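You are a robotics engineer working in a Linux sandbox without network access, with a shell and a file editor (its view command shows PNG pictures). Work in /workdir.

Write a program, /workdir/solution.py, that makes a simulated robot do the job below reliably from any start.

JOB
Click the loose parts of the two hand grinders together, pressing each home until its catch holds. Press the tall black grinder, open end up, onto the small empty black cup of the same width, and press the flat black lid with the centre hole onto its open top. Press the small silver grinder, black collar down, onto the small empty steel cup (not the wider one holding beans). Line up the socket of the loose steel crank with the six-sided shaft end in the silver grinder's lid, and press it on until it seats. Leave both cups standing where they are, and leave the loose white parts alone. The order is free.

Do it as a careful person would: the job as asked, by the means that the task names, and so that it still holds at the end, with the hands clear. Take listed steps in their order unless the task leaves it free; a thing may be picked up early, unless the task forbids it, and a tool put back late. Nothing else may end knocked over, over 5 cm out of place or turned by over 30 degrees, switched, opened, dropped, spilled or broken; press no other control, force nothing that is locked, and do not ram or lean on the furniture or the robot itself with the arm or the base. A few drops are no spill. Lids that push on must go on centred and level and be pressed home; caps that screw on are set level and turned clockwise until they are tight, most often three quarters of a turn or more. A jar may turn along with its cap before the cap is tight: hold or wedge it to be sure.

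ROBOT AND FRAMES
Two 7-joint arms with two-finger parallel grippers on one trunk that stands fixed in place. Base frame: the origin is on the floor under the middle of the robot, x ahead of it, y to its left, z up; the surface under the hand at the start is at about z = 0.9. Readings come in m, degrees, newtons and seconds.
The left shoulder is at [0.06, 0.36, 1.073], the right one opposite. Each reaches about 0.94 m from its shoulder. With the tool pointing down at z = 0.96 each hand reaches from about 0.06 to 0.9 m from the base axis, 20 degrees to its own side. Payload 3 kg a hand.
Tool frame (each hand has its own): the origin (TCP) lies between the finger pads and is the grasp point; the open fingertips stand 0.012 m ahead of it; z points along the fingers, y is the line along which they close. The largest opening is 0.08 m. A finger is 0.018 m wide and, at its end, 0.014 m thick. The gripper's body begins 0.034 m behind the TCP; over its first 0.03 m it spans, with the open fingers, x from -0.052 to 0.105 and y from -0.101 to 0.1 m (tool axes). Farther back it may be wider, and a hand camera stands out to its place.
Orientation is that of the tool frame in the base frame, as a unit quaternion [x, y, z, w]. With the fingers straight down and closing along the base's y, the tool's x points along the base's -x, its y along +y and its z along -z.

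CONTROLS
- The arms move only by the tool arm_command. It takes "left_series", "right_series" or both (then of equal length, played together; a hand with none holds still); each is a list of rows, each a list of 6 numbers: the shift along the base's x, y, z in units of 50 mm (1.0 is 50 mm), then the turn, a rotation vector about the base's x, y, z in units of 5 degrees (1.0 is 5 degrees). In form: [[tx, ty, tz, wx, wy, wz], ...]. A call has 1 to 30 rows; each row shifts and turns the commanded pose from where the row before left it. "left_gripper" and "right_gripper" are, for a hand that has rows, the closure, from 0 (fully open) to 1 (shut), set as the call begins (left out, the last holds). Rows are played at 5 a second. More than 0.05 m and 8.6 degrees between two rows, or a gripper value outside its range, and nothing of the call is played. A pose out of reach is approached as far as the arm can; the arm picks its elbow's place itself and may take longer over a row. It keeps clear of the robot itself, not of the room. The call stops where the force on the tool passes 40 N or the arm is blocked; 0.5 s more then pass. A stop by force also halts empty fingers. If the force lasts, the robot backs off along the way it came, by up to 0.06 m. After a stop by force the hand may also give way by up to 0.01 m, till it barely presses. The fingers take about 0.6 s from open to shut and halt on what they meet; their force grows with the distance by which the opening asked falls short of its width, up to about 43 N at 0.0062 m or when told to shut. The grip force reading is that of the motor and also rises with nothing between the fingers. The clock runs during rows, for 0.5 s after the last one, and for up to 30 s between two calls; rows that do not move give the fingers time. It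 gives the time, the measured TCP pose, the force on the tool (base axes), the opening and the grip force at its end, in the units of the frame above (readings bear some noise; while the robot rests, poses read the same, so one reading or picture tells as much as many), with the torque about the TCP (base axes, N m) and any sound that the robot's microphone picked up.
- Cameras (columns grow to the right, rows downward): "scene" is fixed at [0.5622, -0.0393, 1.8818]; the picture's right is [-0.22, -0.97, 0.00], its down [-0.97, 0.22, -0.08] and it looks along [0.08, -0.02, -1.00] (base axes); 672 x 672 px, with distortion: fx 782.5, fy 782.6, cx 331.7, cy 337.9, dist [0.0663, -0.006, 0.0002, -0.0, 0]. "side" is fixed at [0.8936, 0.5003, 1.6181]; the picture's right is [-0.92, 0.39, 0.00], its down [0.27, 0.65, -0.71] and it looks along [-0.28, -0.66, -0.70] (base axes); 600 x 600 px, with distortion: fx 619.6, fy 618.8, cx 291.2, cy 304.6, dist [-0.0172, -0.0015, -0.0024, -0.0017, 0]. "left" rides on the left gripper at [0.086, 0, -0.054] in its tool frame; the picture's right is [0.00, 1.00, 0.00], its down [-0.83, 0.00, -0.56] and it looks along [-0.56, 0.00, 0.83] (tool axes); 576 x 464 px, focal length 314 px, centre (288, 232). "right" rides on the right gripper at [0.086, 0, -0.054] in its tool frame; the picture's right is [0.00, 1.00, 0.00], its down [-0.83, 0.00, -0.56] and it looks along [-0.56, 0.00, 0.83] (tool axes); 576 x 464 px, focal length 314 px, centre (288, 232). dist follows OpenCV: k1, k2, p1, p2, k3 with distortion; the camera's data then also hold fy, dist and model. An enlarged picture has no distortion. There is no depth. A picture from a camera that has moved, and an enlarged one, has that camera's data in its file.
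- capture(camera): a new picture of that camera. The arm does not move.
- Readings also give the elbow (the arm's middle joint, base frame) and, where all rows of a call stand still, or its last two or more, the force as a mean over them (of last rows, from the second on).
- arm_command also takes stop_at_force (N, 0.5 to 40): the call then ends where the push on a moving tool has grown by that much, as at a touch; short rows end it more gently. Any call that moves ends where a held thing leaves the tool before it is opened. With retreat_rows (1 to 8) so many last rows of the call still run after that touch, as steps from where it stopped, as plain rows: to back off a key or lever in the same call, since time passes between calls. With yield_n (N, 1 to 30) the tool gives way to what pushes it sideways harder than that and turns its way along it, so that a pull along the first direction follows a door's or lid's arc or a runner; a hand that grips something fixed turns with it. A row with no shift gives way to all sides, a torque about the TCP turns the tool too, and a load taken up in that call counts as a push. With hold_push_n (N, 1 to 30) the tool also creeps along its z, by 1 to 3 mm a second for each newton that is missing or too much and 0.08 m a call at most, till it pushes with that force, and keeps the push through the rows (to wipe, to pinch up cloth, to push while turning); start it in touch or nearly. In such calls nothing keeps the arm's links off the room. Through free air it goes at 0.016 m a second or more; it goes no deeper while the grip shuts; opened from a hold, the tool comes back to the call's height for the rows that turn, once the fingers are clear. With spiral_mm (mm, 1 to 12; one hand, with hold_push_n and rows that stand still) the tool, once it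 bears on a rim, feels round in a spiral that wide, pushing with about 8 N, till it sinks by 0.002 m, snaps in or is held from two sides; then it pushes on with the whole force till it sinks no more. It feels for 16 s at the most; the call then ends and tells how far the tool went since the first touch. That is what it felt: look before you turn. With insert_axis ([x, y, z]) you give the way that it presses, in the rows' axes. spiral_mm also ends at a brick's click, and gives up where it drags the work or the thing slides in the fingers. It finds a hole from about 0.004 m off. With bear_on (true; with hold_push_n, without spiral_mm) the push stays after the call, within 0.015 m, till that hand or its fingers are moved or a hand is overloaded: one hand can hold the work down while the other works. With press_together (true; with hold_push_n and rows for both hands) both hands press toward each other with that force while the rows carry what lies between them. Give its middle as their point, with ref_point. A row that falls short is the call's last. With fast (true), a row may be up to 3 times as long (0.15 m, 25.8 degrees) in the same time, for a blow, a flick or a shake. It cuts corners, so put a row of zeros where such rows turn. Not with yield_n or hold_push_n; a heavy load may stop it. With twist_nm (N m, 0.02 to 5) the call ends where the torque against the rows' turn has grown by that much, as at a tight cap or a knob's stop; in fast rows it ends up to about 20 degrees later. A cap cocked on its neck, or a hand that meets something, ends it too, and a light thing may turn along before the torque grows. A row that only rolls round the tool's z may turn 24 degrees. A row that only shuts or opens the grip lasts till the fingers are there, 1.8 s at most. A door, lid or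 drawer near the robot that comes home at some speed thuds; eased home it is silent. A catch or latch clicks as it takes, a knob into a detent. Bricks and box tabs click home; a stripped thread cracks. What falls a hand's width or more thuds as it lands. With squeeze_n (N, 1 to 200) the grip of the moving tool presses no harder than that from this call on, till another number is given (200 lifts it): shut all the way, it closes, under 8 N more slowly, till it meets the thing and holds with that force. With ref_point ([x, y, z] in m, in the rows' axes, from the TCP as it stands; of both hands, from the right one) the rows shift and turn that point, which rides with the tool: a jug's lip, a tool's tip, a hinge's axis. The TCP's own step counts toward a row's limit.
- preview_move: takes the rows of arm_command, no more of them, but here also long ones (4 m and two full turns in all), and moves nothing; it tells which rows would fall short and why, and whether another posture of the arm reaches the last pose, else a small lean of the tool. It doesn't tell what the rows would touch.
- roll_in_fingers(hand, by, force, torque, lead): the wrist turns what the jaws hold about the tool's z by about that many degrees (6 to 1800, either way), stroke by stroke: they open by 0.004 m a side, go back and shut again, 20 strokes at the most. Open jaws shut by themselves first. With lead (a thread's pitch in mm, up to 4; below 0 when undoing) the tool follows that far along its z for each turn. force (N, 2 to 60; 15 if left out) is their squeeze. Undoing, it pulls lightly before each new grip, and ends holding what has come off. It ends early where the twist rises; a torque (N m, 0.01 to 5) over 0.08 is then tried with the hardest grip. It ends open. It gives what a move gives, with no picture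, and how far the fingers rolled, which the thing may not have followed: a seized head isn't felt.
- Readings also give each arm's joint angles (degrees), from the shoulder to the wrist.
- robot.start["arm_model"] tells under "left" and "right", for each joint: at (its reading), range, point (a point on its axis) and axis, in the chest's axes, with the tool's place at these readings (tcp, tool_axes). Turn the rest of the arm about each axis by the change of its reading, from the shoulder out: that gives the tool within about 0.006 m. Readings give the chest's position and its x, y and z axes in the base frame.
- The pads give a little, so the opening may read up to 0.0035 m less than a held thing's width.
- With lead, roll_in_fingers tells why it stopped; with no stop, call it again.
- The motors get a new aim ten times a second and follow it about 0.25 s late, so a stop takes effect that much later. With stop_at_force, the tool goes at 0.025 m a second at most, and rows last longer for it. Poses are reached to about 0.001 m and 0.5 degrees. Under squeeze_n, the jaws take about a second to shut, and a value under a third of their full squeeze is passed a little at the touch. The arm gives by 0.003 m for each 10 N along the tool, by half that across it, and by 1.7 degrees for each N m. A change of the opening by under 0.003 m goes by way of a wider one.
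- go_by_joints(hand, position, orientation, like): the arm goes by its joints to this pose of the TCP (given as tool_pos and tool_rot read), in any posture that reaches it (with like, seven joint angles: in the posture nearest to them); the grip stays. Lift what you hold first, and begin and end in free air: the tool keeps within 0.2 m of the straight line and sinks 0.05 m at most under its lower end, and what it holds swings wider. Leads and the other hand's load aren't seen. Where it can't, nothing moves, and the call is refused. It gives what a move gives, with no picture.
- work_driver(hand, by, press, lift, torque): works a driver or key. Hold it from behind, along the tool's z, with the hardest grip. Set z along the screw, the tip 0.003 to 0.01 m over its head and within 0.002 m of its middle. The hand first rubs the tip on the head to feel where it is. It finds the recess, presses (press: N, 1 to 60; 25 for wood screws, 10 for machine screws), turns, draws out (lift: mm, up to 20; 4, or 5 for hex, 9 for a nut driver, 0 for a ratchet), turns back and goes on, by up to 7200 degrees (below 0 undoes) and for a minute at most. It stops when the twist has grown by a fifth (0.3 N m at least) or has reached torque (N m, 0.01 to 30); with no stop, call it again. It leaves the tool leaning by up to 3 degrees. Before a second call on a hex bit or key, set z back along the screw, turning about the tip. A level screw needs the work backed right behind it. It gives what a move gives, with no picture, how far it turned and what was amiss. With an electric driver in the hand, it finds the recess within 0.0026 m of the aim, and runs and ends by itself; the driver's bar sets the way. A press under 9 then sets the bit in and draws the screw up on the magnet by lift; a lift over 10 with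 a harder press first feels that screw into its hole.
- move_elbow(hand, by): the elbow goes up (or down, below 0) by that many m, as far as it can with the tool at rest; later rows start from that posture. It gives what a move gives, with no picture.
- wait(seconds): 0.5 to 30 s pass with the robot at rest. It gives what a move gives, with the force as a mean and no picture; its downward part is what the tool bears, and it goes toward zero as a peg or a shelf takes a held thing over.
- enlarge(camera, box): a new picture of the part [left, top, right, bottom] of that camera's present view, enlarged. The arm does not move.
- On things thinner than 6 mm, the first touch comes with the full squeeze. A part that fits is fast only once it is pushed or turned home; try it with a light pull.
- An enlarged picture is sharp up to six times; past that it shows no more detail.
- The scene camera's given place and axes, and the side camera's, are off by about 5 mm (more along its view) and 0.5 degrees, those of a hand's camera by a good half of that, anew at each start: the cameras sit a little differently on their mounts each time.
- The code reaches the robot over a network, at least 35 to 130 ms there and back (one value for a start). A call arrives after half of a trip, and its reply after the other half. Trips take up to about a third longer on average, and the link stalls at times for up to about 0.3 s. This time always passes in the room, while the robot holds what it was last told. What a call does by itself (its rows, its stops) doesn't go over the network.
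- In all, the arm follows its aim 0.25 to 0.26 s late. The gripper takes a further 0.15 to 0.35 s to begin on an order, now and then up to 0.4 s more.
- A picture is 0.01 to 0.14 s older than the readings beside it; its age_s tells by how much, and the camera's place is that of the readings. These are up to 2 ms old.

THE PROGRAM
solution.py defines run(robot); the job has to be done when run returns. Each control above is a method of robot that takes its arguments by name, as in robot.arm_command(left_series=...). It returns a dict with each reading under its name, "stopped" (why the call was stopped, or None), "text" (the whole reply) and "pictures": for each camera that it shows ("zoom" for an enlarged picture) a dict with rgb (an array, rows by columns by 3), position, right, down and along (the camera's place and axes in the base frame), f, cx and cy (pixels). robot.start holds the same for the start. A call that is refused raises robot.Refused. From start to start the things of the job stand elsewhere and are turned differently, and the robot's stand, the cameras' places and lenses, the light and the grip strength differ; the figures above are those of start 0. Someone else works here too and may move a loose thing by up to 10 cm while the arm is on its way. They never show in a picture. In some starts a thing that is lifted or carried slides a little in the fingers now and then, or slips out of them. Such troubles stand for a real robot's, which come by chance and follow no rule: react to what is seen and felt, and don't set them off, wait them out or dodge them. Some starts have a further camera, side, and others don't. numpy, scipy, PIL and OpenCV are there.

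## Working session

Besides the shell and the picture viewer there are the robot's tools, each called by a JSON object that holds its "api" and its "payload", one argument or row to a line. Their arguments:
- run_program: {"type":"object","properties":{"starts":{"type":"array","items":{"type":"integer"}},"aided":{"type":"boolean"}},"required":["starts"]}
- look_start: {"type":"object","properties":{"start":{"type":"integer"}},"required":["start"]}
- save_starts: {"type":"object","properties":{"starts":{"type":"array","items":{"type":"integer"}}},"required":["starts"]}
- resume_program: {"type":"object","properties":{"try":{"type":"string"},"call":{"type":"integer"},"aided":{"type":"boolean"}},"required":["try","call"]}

Start 0 reads:
time_s: 0.0
left_tool_pos: [0.6353, 0.2486, 1.1581]
left_tool_rot: [0.0, 1.0, 0.0, 0.0]
left_contact_force: [-0.5, -0.3, 0.4]
left_torque: [-0.03, 0.04, -0.02]
left_finger_gap: 0.0802
left_gripper_force: 0.0
left_joint angles: [7.2, 4.3, 4.0, 100.3, -0.3, 75.4, 11.2]
left_elbow: [0.1621, 0.3436, 1.3826]
right_tool_pos: [0.574, -0.2603, 1.2591]
right_tool_rot: [0.0, 1.0, 0.0, 0.0]
right_contact_force: [0.1, 0.3, -0.7]
right_torque: [0.02, 0.04, 0.0]
right_finger_gap: 0.0802
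right_gripper_force: 0.0
right_joint angles: [6.7, -6.0, 4.0, 97.8, 0.4, 88.2, 10.6]
right_elbow: [0.1074, -0.3487, 1.3955]
chest position: [-0.0001, 0.0002, 1.0731]
chest axes: [[1.0, 0.0, 0.0], [0.0, 1.0, 0.0], [0.0, 0.0, 1.0]]
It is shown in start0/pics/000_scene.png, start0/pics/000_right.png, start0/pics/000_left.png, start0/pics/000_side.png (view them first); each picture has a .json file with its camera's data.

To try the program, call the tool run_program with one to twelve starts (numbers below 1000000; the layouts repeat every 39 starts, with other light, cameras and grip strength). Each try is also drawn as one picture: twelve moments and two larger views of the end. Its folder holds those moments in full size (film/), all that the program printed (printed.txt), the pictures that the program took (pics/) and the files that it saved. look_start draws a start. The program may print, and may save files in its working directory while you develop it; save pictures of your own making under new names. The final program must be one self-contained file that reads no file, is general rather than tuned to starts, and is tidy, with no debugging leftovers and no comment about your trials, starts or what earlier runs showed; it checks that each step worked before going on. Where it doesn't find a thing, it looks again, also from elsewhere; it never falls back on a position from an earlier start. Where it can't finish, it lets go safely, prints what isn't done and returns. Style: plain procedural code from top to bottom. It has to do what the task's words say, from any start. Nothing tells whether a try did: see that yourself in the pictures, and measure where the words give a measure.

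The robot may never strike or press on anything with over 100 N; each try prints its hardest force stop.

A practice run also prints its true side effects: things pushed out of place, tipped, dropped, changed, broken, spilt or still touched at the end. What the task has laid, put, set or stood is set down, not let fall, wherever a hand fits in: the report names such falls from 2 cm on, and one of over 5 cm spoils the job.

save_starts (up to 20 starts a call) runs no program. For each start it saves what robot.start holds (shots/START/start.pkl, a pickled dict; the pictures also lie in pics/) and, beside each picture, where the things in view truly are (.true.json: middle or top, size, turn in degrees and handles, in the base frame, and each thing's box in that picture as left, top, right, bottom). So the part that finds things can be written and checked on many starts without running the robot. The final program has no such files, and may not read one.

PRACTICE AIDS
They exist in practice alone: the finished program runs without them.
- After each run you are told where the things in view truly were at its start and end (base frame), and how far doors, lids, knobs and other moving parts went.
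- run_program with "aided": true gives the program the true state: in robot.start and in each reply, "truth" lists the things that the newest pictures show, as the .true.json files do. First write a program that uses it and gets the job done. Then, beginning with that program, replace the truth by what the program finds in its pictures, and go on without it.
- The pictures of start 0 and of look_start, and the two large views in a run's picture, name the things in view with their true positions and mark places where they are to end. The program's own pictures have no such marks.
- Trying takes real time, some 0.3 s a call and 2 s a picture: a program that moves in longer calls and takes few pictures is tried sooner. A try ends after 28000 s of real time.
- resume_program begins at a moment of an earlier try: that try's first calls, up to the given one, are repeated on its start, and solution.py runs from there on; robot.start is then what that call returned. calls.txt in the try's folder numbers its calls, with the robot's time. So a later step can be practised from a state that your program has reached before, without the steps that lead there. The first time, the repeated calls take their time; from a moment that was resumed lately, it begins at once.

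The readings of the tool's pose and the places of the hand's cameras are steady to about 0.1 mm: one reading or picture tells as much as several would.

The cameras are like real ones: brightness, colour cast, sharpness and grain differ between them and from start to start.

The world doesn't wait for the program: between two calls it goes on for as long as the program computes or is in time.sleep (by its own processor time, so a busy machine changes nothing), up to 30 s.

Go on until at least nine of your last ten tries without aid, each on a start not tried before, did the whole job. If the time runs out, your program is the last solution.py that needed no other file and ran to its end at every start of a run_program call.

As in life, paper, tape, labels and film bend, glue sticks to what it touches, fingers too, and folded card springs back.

```bash
cd /workdir; ls -laR . | head -50; cat start0/pics/*.json; nproc; free -g; python3 -V; python3 -c "import cv2, scipy, numpy; print(cv2.__version__, scipy.__version__, numpy.__version__)"; pip list 2>/dev/null
```

```text
.:
total 16
drwxr-xr-x  4 agent agent 4096 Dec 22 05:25 .
drwxr-xr-x 22 root  root  4096 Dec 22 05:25 ..
drwxr-xr-x  2 agent agent 4096 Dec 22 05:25 pics
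drwxr-xr-x  3 agent agent 4096 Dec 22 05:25 start0

./pics:
total 8
drwxr-xr-x 2 agent agent 4096 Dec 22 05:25 .
drwxr-xr-x 4 agent agent 4096 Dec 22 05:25 ..

./start0:
total 12
drwxr-xr-x 3 agent agent 4096 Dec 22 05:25 .
drwxr-xr-x 4 agent agent 4096 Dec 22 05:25 ..
drwxr-xr-x 2 agent agent 4096 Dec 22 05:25 pics

./start0/pics:
total 1668
drwxr-xr-x 2 agent agent   4096 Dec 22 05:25 .
drwxr-xr-x 3 agent agent   4096 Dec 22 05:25 ..
-rw-r--r-- 1 agent agent    189 Jan  1  1970 000_left.json
-rw-r--r-- 1 agent agent 337786 Jan  1  1970 000_left.png
-rw-r--r-- 1 agent agent    195 Jan  1  1970 000_right.json
-rw-r--r-- 1 agent agent 324512 Jan  1  1970 000_right.png
-rw-r--r-- 1 agent agent    275 Jan  1  1970 000_scene.json
-rw-r--r-- 1 agent agent 535907 Jan  1  1970 000_scene.png
-rw-r--r-- 1 agent agent    278 Jan  1  1970 000_side.json
-rw-r--r-- 1 agent agent 476412 Jan  1  1970 000_side.png
{"position": [0.5495, 0.248, 1.212], "right": [-0.0009, 1.0, 0.0013], "down": [0.828, -0.0, 0.5608], "along": [0.5608, 0.0016, -0.828], "f": 314.2, "cx": 288.0, "cy": 232.0, "age_s": 0.039}{"position": [0.4887, -0.2599, 1.3134], "right": [-0.0004, 1.0, 0.0013], "down": [0.828, -0.0004, 0.5608], "along": [0.5608, 0.0013, -0.828], "f": 314.2, "cx": 288.0, "cy": 232.0, "age_s": 0.038}{"position": [0.5622, -0.0393, 1.8818], "right": [-0.2235, -0.9747, 0.0], "down": [-0.9714, 0.2227, -0.0828], "along": [0.0807, -0.0185, -0.9966], "f": 782.5, "cx": 331.7, "cy": 337.9, "fy": 782.6, "dist": [0.0663, -0.006, 0.0002, -0.0, 0], "model": "radial", "age_s": 0.088}{"position": [0.8936, 0.5003, 1.6181], "right": [-0.9228, 0.3853, 0.0], "down": [0.2699, 0.6463, -0.7137], "along": [-0.275, -0.6586, -0.7004], "f": 619.6, "cx": 291.2, "cy": 304.6, "fy": 618.8, "dist": [-0.0172, -0.0015, -0.0024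, -0.0017, 0], "model": "radial", "age_s": 0.068}2
               total        used        free      shared  buff/cache   available
Mem:               3           0           3           0           0           3
Swap:              0           0           0
Python 3.13.15
4.12.0 1.16.1 2.3.5
```

View /workdir/start0/pics/000_scene.png

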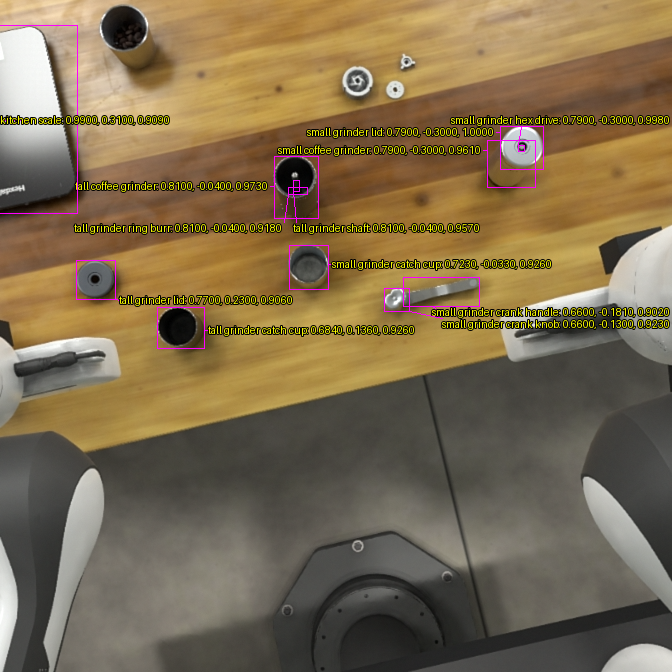

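View /workdir/start0/pics/000_side.png

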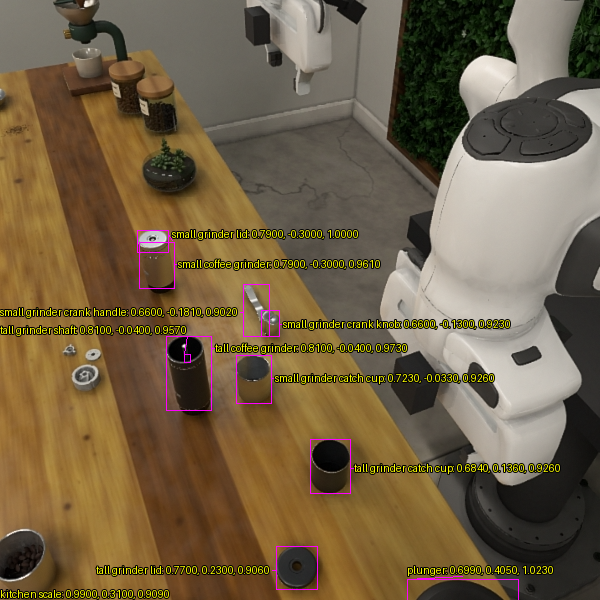

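View /workdir/start0/pics/000_left.png

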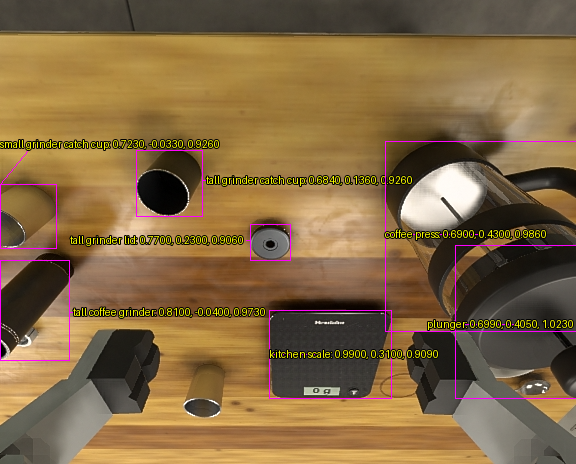

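View /workdir/start0/pics/000_right.png

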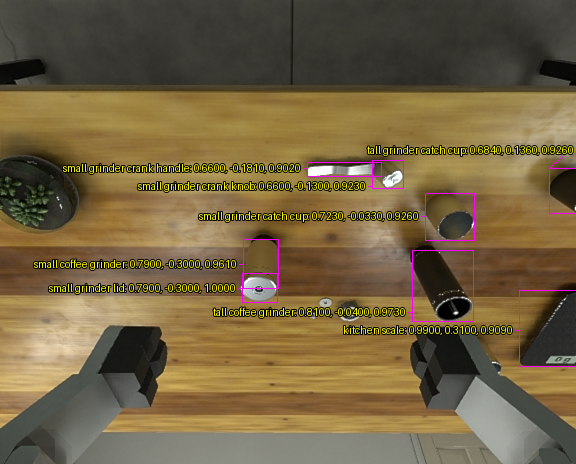

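{"api": "save_starts", "payload": {
  "starts": [0,1,2,3,4,5,6,7,8,9,10,11,12,13,14,15,16,17,18,19]
}}

```text
shots/0: start.pkl, pics/000_scene.true.json, pics/000_right.true.json, pics/000_left.true.json, pics/000_side.true.json
shots/1: start.pkl, pics/000_scene.true.json, pics/000_right.true.json, pics/000_left.true.json, pics/000_side.true.json
shots/2: start.pkl, pics/000_scene.true.json, pics/000_right.true.json, pics/000_left.true.json, pics/000_side.true.json
shots/3: start.pkl, pics/000_scene.true.json, pics/000_right.true.json, pics/000_left.true.json, pics/000_side.true.json
shots/4: start.pkl, pics/000_scene.true.json, pics/000_right.true.json, pics/000_left.true.json, pics/000_side.true.json
shots/5: start.pkl, pics/000_scene.true.json, pics/000_right.true.json, pics/000_left.true.json, pics/000_side.true.json
shots/6: start.pkl, pics/000_scene.true.json, pics/000_right.true.json, pics/000_left.true.json, pics/000_side.true.json
shots/7: start.pkl, pics/000_scene.true.json, pics/000_right.true.json, pics/000_left.true.json, pics/000_side.true.json
shots/8: start.pkl, pics/000_scene.true.json, pics/000_right.true.json, pics/000_left.true.json, pics/000_side.true.json
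shots/9: start.pkl, pics/000_scene.true.json, pics/000_right.true.json, pics/000_left.true.json, pics/000_side.true.json
shots/10: start.pkl, pics/000_scene.true.json, pics/000_right.true.json, pics/000_left.true.json, pics/000_side.true.json
shots/11: start.pkl, pics/000_scene.true.json, pics/000_right.true.json, pics/000_left.true.json, pics/000_side.true.json
shots/12: start.pkl, pics/000_scene.true.json, pics/000_right.true.json, pics/000_left.true.json, pics/000_side.true.json
shots/13: start.pkl, pics/000_scene.true.json, pics/000_right.true.json, pics/000_left.true.json, pics/000_side.true.json
shots/14: start.pkl, pics/000_scene.true.json, pics/000_right.true.json, pics/000_left.true.json, pics/000_side.true.json
shots/15: start.pkl, pics/000_scene.true.json, pics/000_right.true.json, pics/000_left.true.json, pics/000_side.true.json
shots/16: start.pkl, pics/000_scene.true.json, pics/000_right.true.json, pics/000_left.true.json, pics/000_side.true.json
shots/17: start.pkl, pics/000_scene.true.json, pics/000_right.true.json, pics/000_left.true.json, pics/000_side.true.json
shots/18: start.pkl, pics/000_scene.true.json, pics/000_right.true.json, pics/000_left.true.json, pics/000_side.true.json
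shots/19: start.pkl, pics/000_scene.true.json, pics/000_right.true.json, pics/000_left.true.json, pics/000_side.true.json
```

```bash
cd /workdir; ls -R shots | head -40; cat shots/0/pics/*scene*.true.json
```

```text
shots:
0
1
10
11
12
13
14
15
16
17
18
19
2
3
4
5
6
7
8
9

shots/0:
pics
start.pkl

shots/0/pics:
000_left.json
000_left.png
000_left.true.json
000_right.json
000_right.png
000_right.true.json
000_scene.json
000_scene.png
000_scene.true.json
000_side.json
000_side.png
000_side.true.json

{"time_s": 0.0, "things": [{"name": "tall grinder catch cup", "centre": [0.684, 0.136, 0.926], "size": [0.047, 0.047, 0.052], "yaw": -163.0, "tilt": 0, "foot_top_z": [0.9, 0.952], "box": [157, 307, 204, 348]}, {"name": "tall coffee grinder", "centre": [0.81, -0.04, 0.973], "size": [0.047, 0.047, 0.1], "yaw": 90.0, "tilt": 0, "foot_top_z": [0.923, 1.022], "box": [274, 156, 318, 218]}, {"name": "small grinder catch cup", "centre": [0.723, -0.033, 0.926], "size": [0.047, 0.047, 0.052], "yaw": 100.0, "tilt": 0, "foot_top_z": [0.9, 0.952], "box": [289, 245, 328, 289]}, {"name": "small grinder hex drive", "centre": [0.79, -0.3, 0.998], "size": [0.006, 0.006, 0.014], "yaw": 90.0, "tilt": 0, "foot_top_z": [0.991, 1.004], "box": [518, 145, 524, 151]}, {"name": "plunger", "centre": [0.699, 0.405, 1.023], "size": [0.098, 0.098, 0.202], "yaw": 110.0, "tilt": 0, "foot_top_z": [0.922, 1.124], "handles": [[0.699, 0.405, 1.116]]}, {"name": "coffee press", "centre": [0.69, 0.43, 0.986], "size": [0.154, 0.096, 0.173], "yaw": 110.0, "tilt": 0, "foot_top_z": [0.9, 1.073], "handles": [[0.666, 0.496, 0.995]]}, {"name": "tall grinder lid", "centre": [0.77, 0.23, 0.906], "size": [0.047, 0.047, 0.013], "yaw": 90.0, "tilt": 0, "foot_top_z": [0.9, 0.913], "box": [76, 260, 115, 299]}, {"name": "small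 grinder lid", "centre": [0.79, -0.3, 1.0], "size": [0.047, 0.047, 0.013], "yaw": 90.0, "tilt": 0, "foot_top_z": [0.993, 1.007], "box": [500, 126, 543, 169]}, {"name": "small grinder crank handle", "centre": [0.66, -0.181, 0.902], "size": [0.111, 0.017, 0.022], "yaw": 90.0, "tilt": 11, "foot_top_z": [0.88, 0.924], "box": [403, 277, 479, 306]}, {"name": "small grinder crank knob", "centre": [0.66, -0.13, 0.923], "handles": [[0.66, -0.13, 0.924]], "moves": "turns", "axis": [0.0, 0.2, 0.98], "pivot": [0.66, -0.134, 0.904], "now": -0.0, "shut_open": [0.0, 360.0], "box": [384, 288, 409, 311]}, {"name": "small coffee grinder", "centre": [0.79, -0.3, 0.961], "size": [0.047, 0.047, 0.076], "yaw": 90.0, "tilt": 0, "foot_top_z": [0.923, 0.999], "box": [487, 140, 535, 187]}, {"name": "tall grinder shaft", "centre": [0.81, -0.04, 0.957], "moves": "turns", "axis": [0.0, 0.0, -1.0], "pivot": [0.81, -0.04, 0.906], "now": -0.0, "shut_open": [0.0, 360.0], "box": [293, 180, 299, 191]}, {"name": "tall grinder ring burr", "centre": [0.81, -0.04, 0.918], "size": [0.038, 0.038, 0.015], "yaw": 90.0, "tilt": 180, "foot_top_z": [0.91, 0.925], "box": [288, 187, 307, 194]}, {"name": "kitchen scale", "centre": [0.99, 0.31, 0.909], "size": [0.17, 0.22, 0.018], "yaw": 90.0, "tilt": 0, "foot_top_z": [0.9, 0.918], "box": [-16, 25, 77, 213]}]}
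```

```bash
cd /workdir; cat > t1.py <<'E'
import pickle, json, numpy as np
s=pickle.load(open('shots/0/start.pkl','rb'))
for k,v in s.items():
    if k=='pictures':
        for c,p in v.items(): print(c,{a:(b if a!='rgb' else b.shape) for a,b in p.items()})
    else: print(k,':',v)
import glob
for i in range(20):
    d={}
    for f in glob.glob(f'shots/{i}/pics/*.true.json'):
        for t in json.load(open(f))['things']: d[t['name']]=t
    s=pickle.load(open(f'shots/{i}/start.pkl','rb'))
    print(i, s['left_tool_pos'], s['right_tool_pos'], s['pictures']['scene']['position'], s['pictures']['scene']['f'])
    for n in sorted(d):
        if any(w in n for w in ['shaft','burr','plunger','hex']): continue
        print('    ',n,d[n]['centre'],d[n].get('yaw'),d[n].get('tilt'))
E
python3 t1.py
```

```text
stopped : None
text : time_s: 0.0
left_tool_pos: [0.6353, 0.2486, 1.1581]
left_tool_rot: [0.0, 1.0, 0.0, 0.0]
left_contact_force: [-0.5, -0.3, 0.4]
left_torque: [-0.03, 0.04, -0.02]
left_finger_gap: 0.0802
left_gripper_force: 0.0
left_joint angles: [7.2, 4.3, 4.0, 100.3, -0.3, 75.4, 11.2]
left_elbow: [0.1621, 0.3436, 1.3826]
right_tool_pos: [0.574, -0.2603, 1.2591]
right_tool_rot: [0.0, 1.0, 0.0, 0.0]
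right_contact_force: [0.1, 0.3, -0.7]
right_torque: [0.02, 0.04, 0.0]
right_finger_gap: 0.0802
right_gripper_force: 0.0
right_joint angles: [6.7, -6.0, 4.0, 97.8, 0.4, 88.2, 10.6]
right_elbow: [0.1074, -0.3487, 1.3955]
chest position: [-0.0001, 0.0002, 1.0731]
chest axes: [[1.0, 0.0, 0.0], [0.0, 1.0, 0.0], [0.0, 0.0, 1.0]]
time_s : 0.0
left_tool_pos : [0.6353, 0.2486, 1.1581]
left_tool_rot : [0.0, 1.0, 0.0, 0.0]
left_contact_force : [-0.5, -0.3, 0.4]
left_torque : [-0.03, 0.04, -0.02]
left_finger_gap : 0.0802
left_gripper_force : 0.0
left_joint angles : [7.2, 4.3, 4.0, 100.3, -0.3, 75.4, 11.2]
left_elbow : [0.1621, 0.3436, 1.3826]
right_tool_pos : [0.574, -0.2603, 1.2591]
right_tool_rot : [0.0, 1.0, 0.0, 0.0]
right_contact_force : [0.1, 0.3, -0.7]
right_torque : [0.02, 0.04, 0.0]
right_finger_gap : 0.0802
right_gripper_force : 0.0
right_joint angles : [6.7, -6.0, 4.0, 97.8, 0.4, 88.2, 10.6]
right_elbow : [0.1074, -0.3487, 1.3955]
chest position : [-0.0001, 0.0002, 1.0731]
chest axes : [[1.0, 0.0, 0.0], [0.0, 1.0, 0.0], [0.0, 0.0, 1.0]]
scene {'position': array([ 0.5622, -0.0393,  1.8818]), 'right': array([-0.2235, -0.9747,  0.    ]), 'down': array([-0.9714,  0.2227, -0.0828]), 'along': array([ 0.0807, -0.0185, -0.9966]), 'f': 782.5, 'cx': 331.7, 'cy': 337.9, 'fy': 782.6, 'dist': array([ 0.0663, -0.006 ,  0.0002, -0.    ,  0.    ]), 'model': 'radial', 'age_s': 0.088, 'rgb': (672, 672, 3)}
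right {'position': array([ 0.4887, -0.2599,  1.3134]), 'right': array([-4.0e-04,  1.0e+00,  1.3e-03]), 'down': array([ 8.280e-01, -4.000e-04,  5.608e-01]), 'along': array([ 0.5608,  0.0013, -0.828 ]), 'f': 314.2, 'cx': 288.0, 'cy': 232.0, 'age_s': 0.038, 'rgb': (464, 576, 3)}
left {'position': array([0.5495, 0.248 , 1.212 ]), 'right': array([-9.0e-04,  1.0e+00,  1.3e-03]), 'down': array([ 0.828 , -0.    ,  0.5608]), 'along': array([ 0.5608,  0.0016, -0.828 ]), 'f': 314.2, 'cx': 288.0, 'cy': 232.0, 'age_s': 0.039, 'rgb': (464, 576, 3)}
side {'position': array([0.8936, 0.5003, 1.6181]), 'right': array([-0.9228,  0.3853,  0.    ]), 'down': array([ 0.2699,  0.6463, -0.7137]), 'along': array([-0.275 , -0.6586, -0.7004]), 'f': 619.6, 'cx': 291.2, 'cy': 304.6, 'fy': 618.8, 'dist': array([-0.0172, -0.0015, -0.0024, -0.0017,  0.    ]), 'model': 'radial', 'age_s': 0.068, 'rgb': (600, 600, 3)}
arm_model : {'left': {'at': [7.16, 4.26, 3.96, 100.33, -0.3, 75.42, 11.19], 'range': [[-164.0, 164.0], [-99.0, 99.0], [-164.0, 164.0], [6.0, 174.0], [-164.0, 164.0], [-33.0, 179.0], [-209.0, 119.0]], 'point': [[0.06, 0.36, 0.0], [0.06, 0.36, 0.0], [0.0833, 0.3571, 0.3151], [0.164, 0.3412, 0.309], [0.549, 0.2655, 0.2922], [0.549, 0.2655, 0.2922], [0.6354, 0.2484, 0.1852]], 'axis': [[0.0, 0.0, -1.0], [0.1246, 0.9922, 0.0], [-0.0737, 0.0093, -0.9972], [0.1927, 0.9812, -0.0051], [-0.9494, 0.1878, 0.2517], [0.194, 0.981, 0.0], [-0.0001, 0.0, 1.0]], 'slides': [False, False, False, False, False, False, False], 'tcp': [0.6354, 0.2484, 0.0852], 'tool_axes': [[-1.0, 0.0, -0.0001], [0.0, 1.0, 0.0], [0.0001, 0.0, -1.0]]}, 'right': {'at': [6.7, -5.99, 3.98, 97.81, 0.42, 88.17, 10.65], 'range': [[-164.0, 164.0], [-99.0, 99.0], [-164.0, 164.0], [6.0, 174.0], [-164.0, 164.0], [-33.0, 179.0], [-209.0, 119.0]],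 'point': [[0.06, -0.36, 0.0], [0.06, -0.36, 0.0], [0.0272, -0.3639, 0.3143], [0.1079, -0.3486, 0.3229], [0.4875, -0.2766, 0.3931], [0.4875, -0.2766, 0.3931], [0.574, -0.2604, 0.2861]], 'axis': [[0.0, 0.0, 1.0], [-0.1167, 0.9932, 0.0], [-0.1037, -0.0122, 0.9945], [-0.185, 0.9827, -0.0072], [0.9823, 0.1847, -0.0319], [-0.1848, 0.9828, 0.0], [0.0, 0.0, -1.0]], 'slides': [False, False, False, False, False, False, False], 'tcp': [0.574, -0.2604, 0.1861], 'tool_axes': [[-1.0, 0.0, 0.0], [0.0, 1.0, 0.0], [0.0, 0.0, -1.0]]}}
0 [0.6353, 0.2486, 1.1581] [0.574, -0.2603, 1.2591] [ 0.5622 -0.0393  1.8818] 782.5
     coffee press [0.69, 0.43, 0.986] 110.0 0
     kitchen scale [0.99, 0.31, 0.909] 90.0 0
     small coffee grinder [0.79, -0.3, 0.961] 90.0 0
     small grinder catch cup [0.723, -0.033, 0.926] 100.0 0
     small grinder crank handle [0.66, -0.181, 0.902] 90.0 11
     small grinder crank knob [0.66, -0.13, 0.923] None None
     small grinder lid [0.79, -0.3, 1.0] 90.0 0
     tall coffee grinder [0.81, -0.04, 0.973] 90.0 0
     tall grinder catch cup [0.684, 0.136, 0.926] -163.0 0
     tall grinder lid [0.77, 0.23, 0.906] 90.0 0
1 [0.5961, 0.1602, 1.2134] [0.5773, -0.2506, 1.1712] [ 0.9377 -0.1953  2.2162] 897.9
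     coffee press [0.69, 0.48, 0.986] 110.0 0
     glass succulent planter [0.69, -0.56, 0.942] 90.0 0
     small coffee grinder [0.79, -0.25, 0.961] 90.0 0
     small grinder catch cup [0.698, -0.343, 0.926] 19.0 0
     small grinder crank handle [0.66, -0.131, 0.902] 90.0 11
     small grinder crank knob [0.66, -0.08, 0.923] None None
     small grinder lid [0.79, -0.25, 1.0] 90.0 0
     tall coffee grinder [0.81, 0.01, 0.973] 90.0 0
     tall grinder catch cup [0.67, 0.304, 0.926] -69.0 0
     tall grinder lid [0.77, 0.28, 0.906] 90.0 0
2 [0.5385, 0.1718, 1.2449] [0.4664, -0.2741, 1.2359] [ 0.6413 -0.2955  1.8966] 726.2
     glass succulent planter [0.64, -0.51, 0.942] 90.0 0
     small coffee grinder [0.74, -0.2, 0.961] 90.0 0
     small grinder catch cup [0.881, -0.245, 0.926] -164.0 0
     small grinder crank handle [0.61, -0.081, 0.902] 90.0 11
     small grinder crank knob [0.61, -0.03, 0.923] None None
     small grinder lid [0.74, -0.2, 1.0] 90.0 0
     tall coffee grinder [0.76, 0.06, 0.973] 90.0 0
     tall grinder catch cup [0.894, 0.157, 0.926] -88.0 0
     tall grinder lid [0.72, 0.33, 0.906] 90.0 0
3 [0.6539, 0.211, 1.2238] [0.5421, -0.266, 1.1834] [ 0.792  -0.1601  1.8514] 837.2
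     coffee press [0.64, 0.48, 0.986] 110.0 0
     glass succulent planter [0.64, -0.56, 0.942] 90.0 0
     kitchen scale [0.94, 0.36, 0.909] 90.0 0
     small coffee grinder [0.74, -0.25, 0.961] 90.0 0
     small grinder catch cup [0.694, -0.333, 0.926] 87.0 0
     small grinder crank handle [0.61, -0.131, 0.902] 90.0 11
     small grinder crank knob [0.61, -0.08, 0.923] None None
     small grinder lid [0.74, -0.25, 1.0] 90.0 0
     tall coffee grinder [0.76, 0.01, 0.973] 90.0 0
     tall grinder catch cup [0.786, 0.103, 0.926] 44.0 0
     tall grinder lid [0.72, 0.28, 0.906] 90.0 0
4 [0.4713, 0.1151, 1.2394] [0.5427, -0.333, 1.251] [ 0.9232 -0.1813  2.2677] 897.9
     glass succulent planter [0.64, -0.56, 0.942] 90.0 0
     small coffee grinder [0.74, -0.25, 0.961] 90.0 0
     small grinder catch cup [0.891, -0.283, 0.926] -32.0 0
     small grinder crank handle [0.61, -0.131, 0.902] 90.0 11
     small grinder crank knob [0.61, -0.08, 0.923] None None
     small grinder lid [0.74, -0.25, 1.0] 90.0 0
     tall coffee grinder [0.76, 0.01, 0.973] 90.0 0
     tall grinder catch cup [0.758, 0.186, 0.926] 44.0 0
     tall grinder lid [0.72, 0.28, 0.906] 90.0 0
5 [0.5856, 0.2724, 1.2166] [0.5703, -0.2924, 1.1586] [ 0.6882 -0.0813  2.273 ] 794.3
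     coffee press [0.64, 0.53, 0.986] 110.0 0
     glass succulent planter [0.64, -0.51, 0.942] 90.0 0
     small coffee grinder [0.74, -0.2, 0.961] 90.0 0
     small grinder catch cup [0.81, -0.278, 0.926] 0.0 0
     small grinder click washer [0.875, -0.092, 0.902] 105.0 0
     small grinder crank handle [0.61, -0.081, 0.902] 90.0 11
     small grinder crank knob [0.61, -0.03, 0.923] None None
     small grinder lid [0.74, -0.2, 1.0] 90.0 0
     tall coffee grinder [0.76, 0.06, 0.973] 90.0 0
     tall grinder catch cup [0.805, 0.278, 0.926] -154.0 0
     tall grinder lid [0.72, 0.33, 0.906] 90.0 0
6 [0.533, 0.1558, 1.2325] [0.4769, -0.1994, 1.1614] [ 0.6052 -0.2865  1.7995] 891.6
     coffee press [0.59, 0.48, 0.986] 110.0 0
     glass succulent planter [0.59, -0.56, 0.942] 90.0 0
     small coffee grinder [0.69, -0.25, 0.961] 90.0 0
     small grinder catch cup [0.614, -0.041, 0.926] -116.0 0
     small grinder click washer [0.826, -0.141, 0.902] 105.0 0
     small grinder crank handle [0.56, -0.131, 0.902] 90.0 11
     small grinder crank knob [0.56, -0.08, 0.923] None None
     small grinder lid [0.69, -0.25, 1.0] 90.0 0
     tall coffee grinder [0.71, 0.01, 0.973] 90.0 0
     tall grinder catch cup [0.678, 0.114, 0.926] 131.0 0
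     tall grinder lid [0.67, 0.28, 0.906] 90.0 0
7 [0.5616, 0.1022, 1.2131] [0.5264, -0.2673, 1.1825] [ 0.6627 -0.233   1.8507] 783.6
     glass succulent planter [0.69, -0.56, 0.942] 90.0 0
     small coffee grinder [0.79, -0.25, 0.961] 90.0 0
     small grinder catch cup [0.67, -0.317, 0.926] -87.0 0
     small grinder crank handle [0.66, -0.131, 0.902] 90.0 11
     small grinder crank knob [0.66, -0.08, 0.923] None None
     small grinder lid [0.79, -0.25, 1.0] 90.0 0
     tall coffee grinder [0.81, 0.01, 0.973] 90.0 0
     tall grinder catch cup [0.733, 0.101, 0.926] -56.0 0
     tall grinder lid [0.77, 0.28, 0.906] 90.0 0
8 [0.483, 0.1797, 1.2069] [0.58, -0.2881, 1.1584] [0.6485 0.0663 1.8837] 552.0
     coffee press [0.59, 0.43, 0.986] 110.0 0
     small coffee grinder [0.69, -0.3, 0.961] 90.0 0
     small grinder adjustment nut [0.855, -0.212, 0.903] 130.0 0
     small grinder catch cup [0.79, -0.255, 0.926] 18.0 0
     small grinder click washer [0.825, -0.192, 0.902] 105.0 0
     small grinder crank handle [0.56, -0.181, 0.902] 90.0 11
     small grinder crank knob [0.56, -0.13, 0.923] None None
     small grinder lid [0.69, -0.3, 1.0] 90.0 0
     tall coffee grinder [0.71, -0.04, 0.973] 90.0 0
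     tall grinder catch cup [0.782, 0.175, 0.926] -112.0 0
     tall grinder lid [0.67, 0.23, 0.906] 90.0 0
9 [0.5536, 0.1575, 1.2425] [0.5869, -0.3389, 1.2103] [ 0.6378 -0.2527  1.843 ] 782.5
     coffee press [0.64, 0.43, 0.986] 110.0 0
     glass succulent planter [0.64, -0.61, 0.942] 90.0 0
     small coffee grinder [0.74, -0.3, 0.961] 90.0 0
     small grinder catch cup [0.684, -0.055, 0.926] -141.0 0
     small grinder click washer [0.875, -0.192, 0.902] 105.0 0
     small grinder crank handle [0.61, -0.181, 0.902] 90.0 11
     small grinder crank knob [0.61, -0.13, 0.923] None None
     small grinder lid [0.74, -0.3, 1.0] 90.0 0
     tall coffee grinder [0.76, -0.04, 0.973] 90.0 0
     tall grinder catch cup [0.735, 0.065, 0.926] 114.0 0
     tall grinder lid [0.72, 0.23, 0.906] 90.0 0
10 [0.6274, 0.2268, 1.1902] [0.463, -0.2365, 1.2249] [ 0.6898 -0.1339  2.219 ] 897.9
     coffee press [0.69, 0.48, 0.986] 110.0 0
     small coffee grinder [0.79, -0.25, 0.961] 90.0 0
     small grinder catch cup [0.706, -0.3, 0.926] -77.0 0
     small grinder crank handle [0.66, -0.131, 0.902] 90.0 11
     small grinder crank knob [0.66, -0.08, 0.923] None None
     small grinder lid [0.79, -0.25, 1.0] 90.0 0
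     tall coffee grinder [0.81, 0.01, 0.973] 90.0 0
     tall grinder catch cup [0.687, 0.12, 0.926] -19.0 0
     tall grinder lid [0.77, 0.28, 0.906] 90.0 0
11 [0.488, 0.1602, 1.2605] [0.534, -0.3555, 1.2442] [ 0.7107 -0.1579  2.2614] 849.3
     coffee press [0.64, 0.43, 0.986] 110.0 0
     glass succulent planter [0.64, -0.61, 0.942] 90.0 0
     small coffee grinder [0.74, -0.3, 0.961] 90.0 0
     small grinder catch cup [0.615, -0.284, 0.926] -78.0 0
     small grinder crank handle [0.61, -0.181, 0.902] 90.0 11
     small grinder crank knob [0.61, -0.13, 0.923] None None
     small grinder lid [0.74, -0.3, 1.0] 90.0 0
     tall coffee grinder [0.76, -0.04, 0.973] 90.0 0
     tall grinder catch cup [0.884, 0.183, 0.926] -16.0 0
     tall grinder lid [0.72, 0.23, 0.906] 90.0 0
12 [0.5869, 0.1757, 1.1846] [0.4832, -0.2281, 1.1722] [ 0.5562 -0.2854  2.2358] 897.9
     coffee press [0.59, 0.48, 0.986] 110.0 0
     glass succulent planter [0.59, -0.56, 0.942] 90.0 0
     kitchen scale [0.89, 0.36, 0.909] 90.0 0
     small coffee grinder [0.69, -0.25, 0.961] 90.0 0
     small grinder catch cup [0.795, -0.253, 0.926] 58.0 0
     small grinder click washer [0.826, -0.141, 0.902] 105.0 0
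     small grinder crank handle [0.56, -0.131, 0.902] 90.0 11
     small grinder crank knob [0.56, -0.08, 0.923] None None
     small grinder lid [0.69, -0.25, 1.0] 90.0 0
     steel dosing cup [0.95, 0.17, 0.93] 90.0 0
     tall coffee grinder [0.71, 0.01, 0.973] 90.0 0
     tall grinder catch cup [0.654, 0.177, 0.926] -7.0 0
     tall grinder lid [0.67, 0.28, 0.906] 90.0 0
13 [0.5391, 0.1692, 1.1998] [0.5428, -0.2529, 1.1861] [ 0.843  -0.2749  2.1428] 897.9
     coffee press [0.59, 0.43, 0.986] 110.0 0
     small coffee grinder [0.69, -0.3, 0.961] 90.0 0
     small grinder catch cup [0.688, -0.124, 0.926] -6.0 0
     small grinder click washer [0.826, -0.191, 0.902] 105.0 0
     small grinder crank handle [0.56, -0.181, 0.902] 90.0 11
     small grinder crank knob [0.56, -0.13, 0.923] None None
     small grinder lid [0.69, -0.3, 1.0] 90.0 0
     tall coffee grinder [0.71, -0.04, 0.973] 90.0 0
     tall grinder catch cup [0.834, 0.13, 0.926] 164.0 0
     tall grinder lid [0.67, 0.23, 0.906] 90.0 0
14 [0.4802, 0.0687, 1.2095] [0.4745, -0.3176, 1.2113] [ 0.6395 -0.4386  2.1714] 897.9
     coffee press [0.59, 0.43, 0.986] 110.0 0
     glass succulent planter [0.59, -0.61, 0.942] 90.0 0
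     small coffee grinder [0.69, -0.3, 0.961] 90.0 0
     small grinder catch cup [0.915, -0.173, 0.926] 168.0 0
     small grinder crank handle [0.56, -0.181, 0.902] 90.0 11
     small grinder crank knob [0.56, -0.13, 0.923] None None
     small grinder lid [0.69, -0.3, 1.0] 90.0 0
     tall coffee grinder [0.71, -0.04, 0.973] 90.0 0
     tall grinder catch cup [0.585, -0.051, 0.926] -86.0 0
     tall grinder lid [0.67, 0.23, 0.906] 90.0 0
15 [0.546, 0.1355, 1.2412] [0.6336, -0.2609, 1.22] [ 0.6513 -0.1658  2.1763] 897.9
     glass succulent planter [0.64, -0.56, 0.942] 90.0 0
     small coffee grinder [0.74, -0.25, 0.961] 90.0 0
     small grinder adjustment nut [0.905, -0.162, 0.903] 130.0 0
     small grinder catch cup [0.629, -0.011, 0.926] 89.0 0
     small grinder click washer [0.876, -0.141, 0.902] 105.0 0
     small grinder crank handle [0.61, -0.131, 0.902] 90.0 11
     small grinder crank knob [0.61, -0.08, 0.923] None None
     small grinder lid [0.74, -0.25, 1.0] 90.0 0
     tall coffee grinder [0.76, 0.01, 0.973] 90.0 0
     tall grinder catch cup [0.856, 0.002, 0.926] 98.0 0
     tall grinder lid [0.72, 0.28, 0.906] 90.0 0
16 [0.4857, 0.1802, 1.1833] [0.5635, -0.3342, 1.2412] [ 0.7524 -0.1282  1.8628] 674.7
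     coffee press [0.64, 0.48, 0.986] 110.0 0
     glass succulent planter [0.64, -0.56, 0.942] 90.0 0
     small coffee grinder [0.74, -0.25, 0.961] 90.0 0
     small grinder catch cup [0.649, -0.296, 0.926] -132.0 0
     small grinder crank handle [0.61, -0.131, 0.902] 90.0 11
     small grinder crank knob [0.61, -0.08, 0.923] None None
     small grinder lid [0.74, -0.25, 1.0] 90.0 0
     tall coffee grinder [0.76, 0.01, 0.973] 90.0 0
     tall grinder catch cup [0.675, 0.196, 0.926] 167.0 0
     tall grinder lid [0.72, 0.28, 0.906] 90.0 0
17 [0.5368, 0.2472, 1.2197] [0.6247, -0.2938, 1.235] [0.7711 0.1717 1.8213] 676.6
     coffee press [0.64, 0.48, 0.986] 110.0 0
     glass succulent planter [0.64, -0.56, 0.942] 90.0 0
     small coffee grinder [0.74, -0.25, 0.961] 90.0 0
     small grinder catch cup [0.762, -0.056, 0.926] -101.0 0
     small grinder click washer [0.875, -0.142, 0.902] 105.0 0
     small grinder crank handle [0.61, -0.131, 0.902] 90.0 11
     small grinder crank knob [0.61, -0.08, 0.923] None None
     small grinder lid [0.74, -0.25, 1.0] 90.0 0
     tall coffee grinder [0.76, 0.01, 0.973] 90.0 0
     tall grinder catch cup [0.623, 0.227, 0.926] 146.0 0
     tall grinder lid [0.72, 0.28, 0.906] 90.0 0
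18 [0.509, 0.1184, 1.2185] [0.5644, -0.3736, 1.2305] [ 0.5956 -0.2259  1.8782] 747.1
     coffee press [0.59, 0.48, 0.986] 110.0 0
     glass succulent planter [0.59, -0.56, 0.942] 90.0 0
     small coffee grinder [0.69, -0.25, 0.961] 90.0 0
     small grinder catch cup [0.617, -0.219, 0.926] 81.0 0
     small grinder crank handle [0.56, -0.131, 0.902] 90.0 11
     small grinder crank knob [0.56, -0.08, 0.923] None None
     small grinder lid [0.69, -0.25, 1.0] 90.0 0
     tall coffee grinder [0.71, 0.01, 0.973] 90.0 0
     tall grinder catch cup [0.57, 0.106, 0.926] 166.0 0
     tall grinder lid [0.67, 0.28, 0.906] 90.0 0
19 [0.5972, 0.1338, 1.2512] [0.437, -0.3217, 1.1892] [ 0.7176 -0.1972  1.8892] 662.1
     coffee press [0.64, 0.43, 0.986] 110.0 0
     glass succulent planter [0.64, -0.61, 0.942] 90.0 0
     small coffee grinder [0.74, -0.3, 0.961] 90.0 0
     small grinder catch cup [0.637, -0.391, 0.926] -179.0 0
     small grinder crank handle [0.61, -0.181, 0.902] 90.0 11
     small grinder crank knob [0.61, -0.13, 0.923] None None
     small grinder lid [0.74, -0.3, 1.0] 90.0 0
     tall coffee grinder [0.76, -0.04, 0.973] 90.0 0
     tall grinder catch cup [0.641, 0.172, 0.926] -112.0 0
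     tall grinder lid [0.72, 0.23, 0.906] 90.0 0
```

```bash
cd /workdir; cat > mont.py <<'E'
import sys, cv2, numpy as np
def mont(files,out,cols=3,w=None):
    ims=[cv2.imread(f) if isinstance(f,str) else f for f in files]
    if w: ims=[cv2.resize(i,(w,int(i.shape[0]*w/i.shape[1])),interpolation=cv2.INTER_AREA if w<i.shape[1] else cv2.INTER_CUBIC) for i in ims]
    H=max(i.shape[0] for i in ims);W=max(i.shape[1] for i in ims)
    rows=(len(ims)+cols-1)//cols
    M=np.zeros((rows*H,cols*W,3),np.uint8)
    for k,i in enumerate(ims): M[k//cols*H:k//cols*H+i.shape[0],k%cols*W:k%cols*W+i.shape[1]]=i
    cv2.imwrite(out,M)
if __name__=='__main__':
    mont(sys.argv[4:],sys.argv[1],int(sys.argv[2]),int(sys.argv[3]) or None)
E
mkdir -p v; python3 mont.py v/m1.png 3 0 shots/{0,1,2,3,4,5}/pics/000_scene.png
```

```text
(no output)
```

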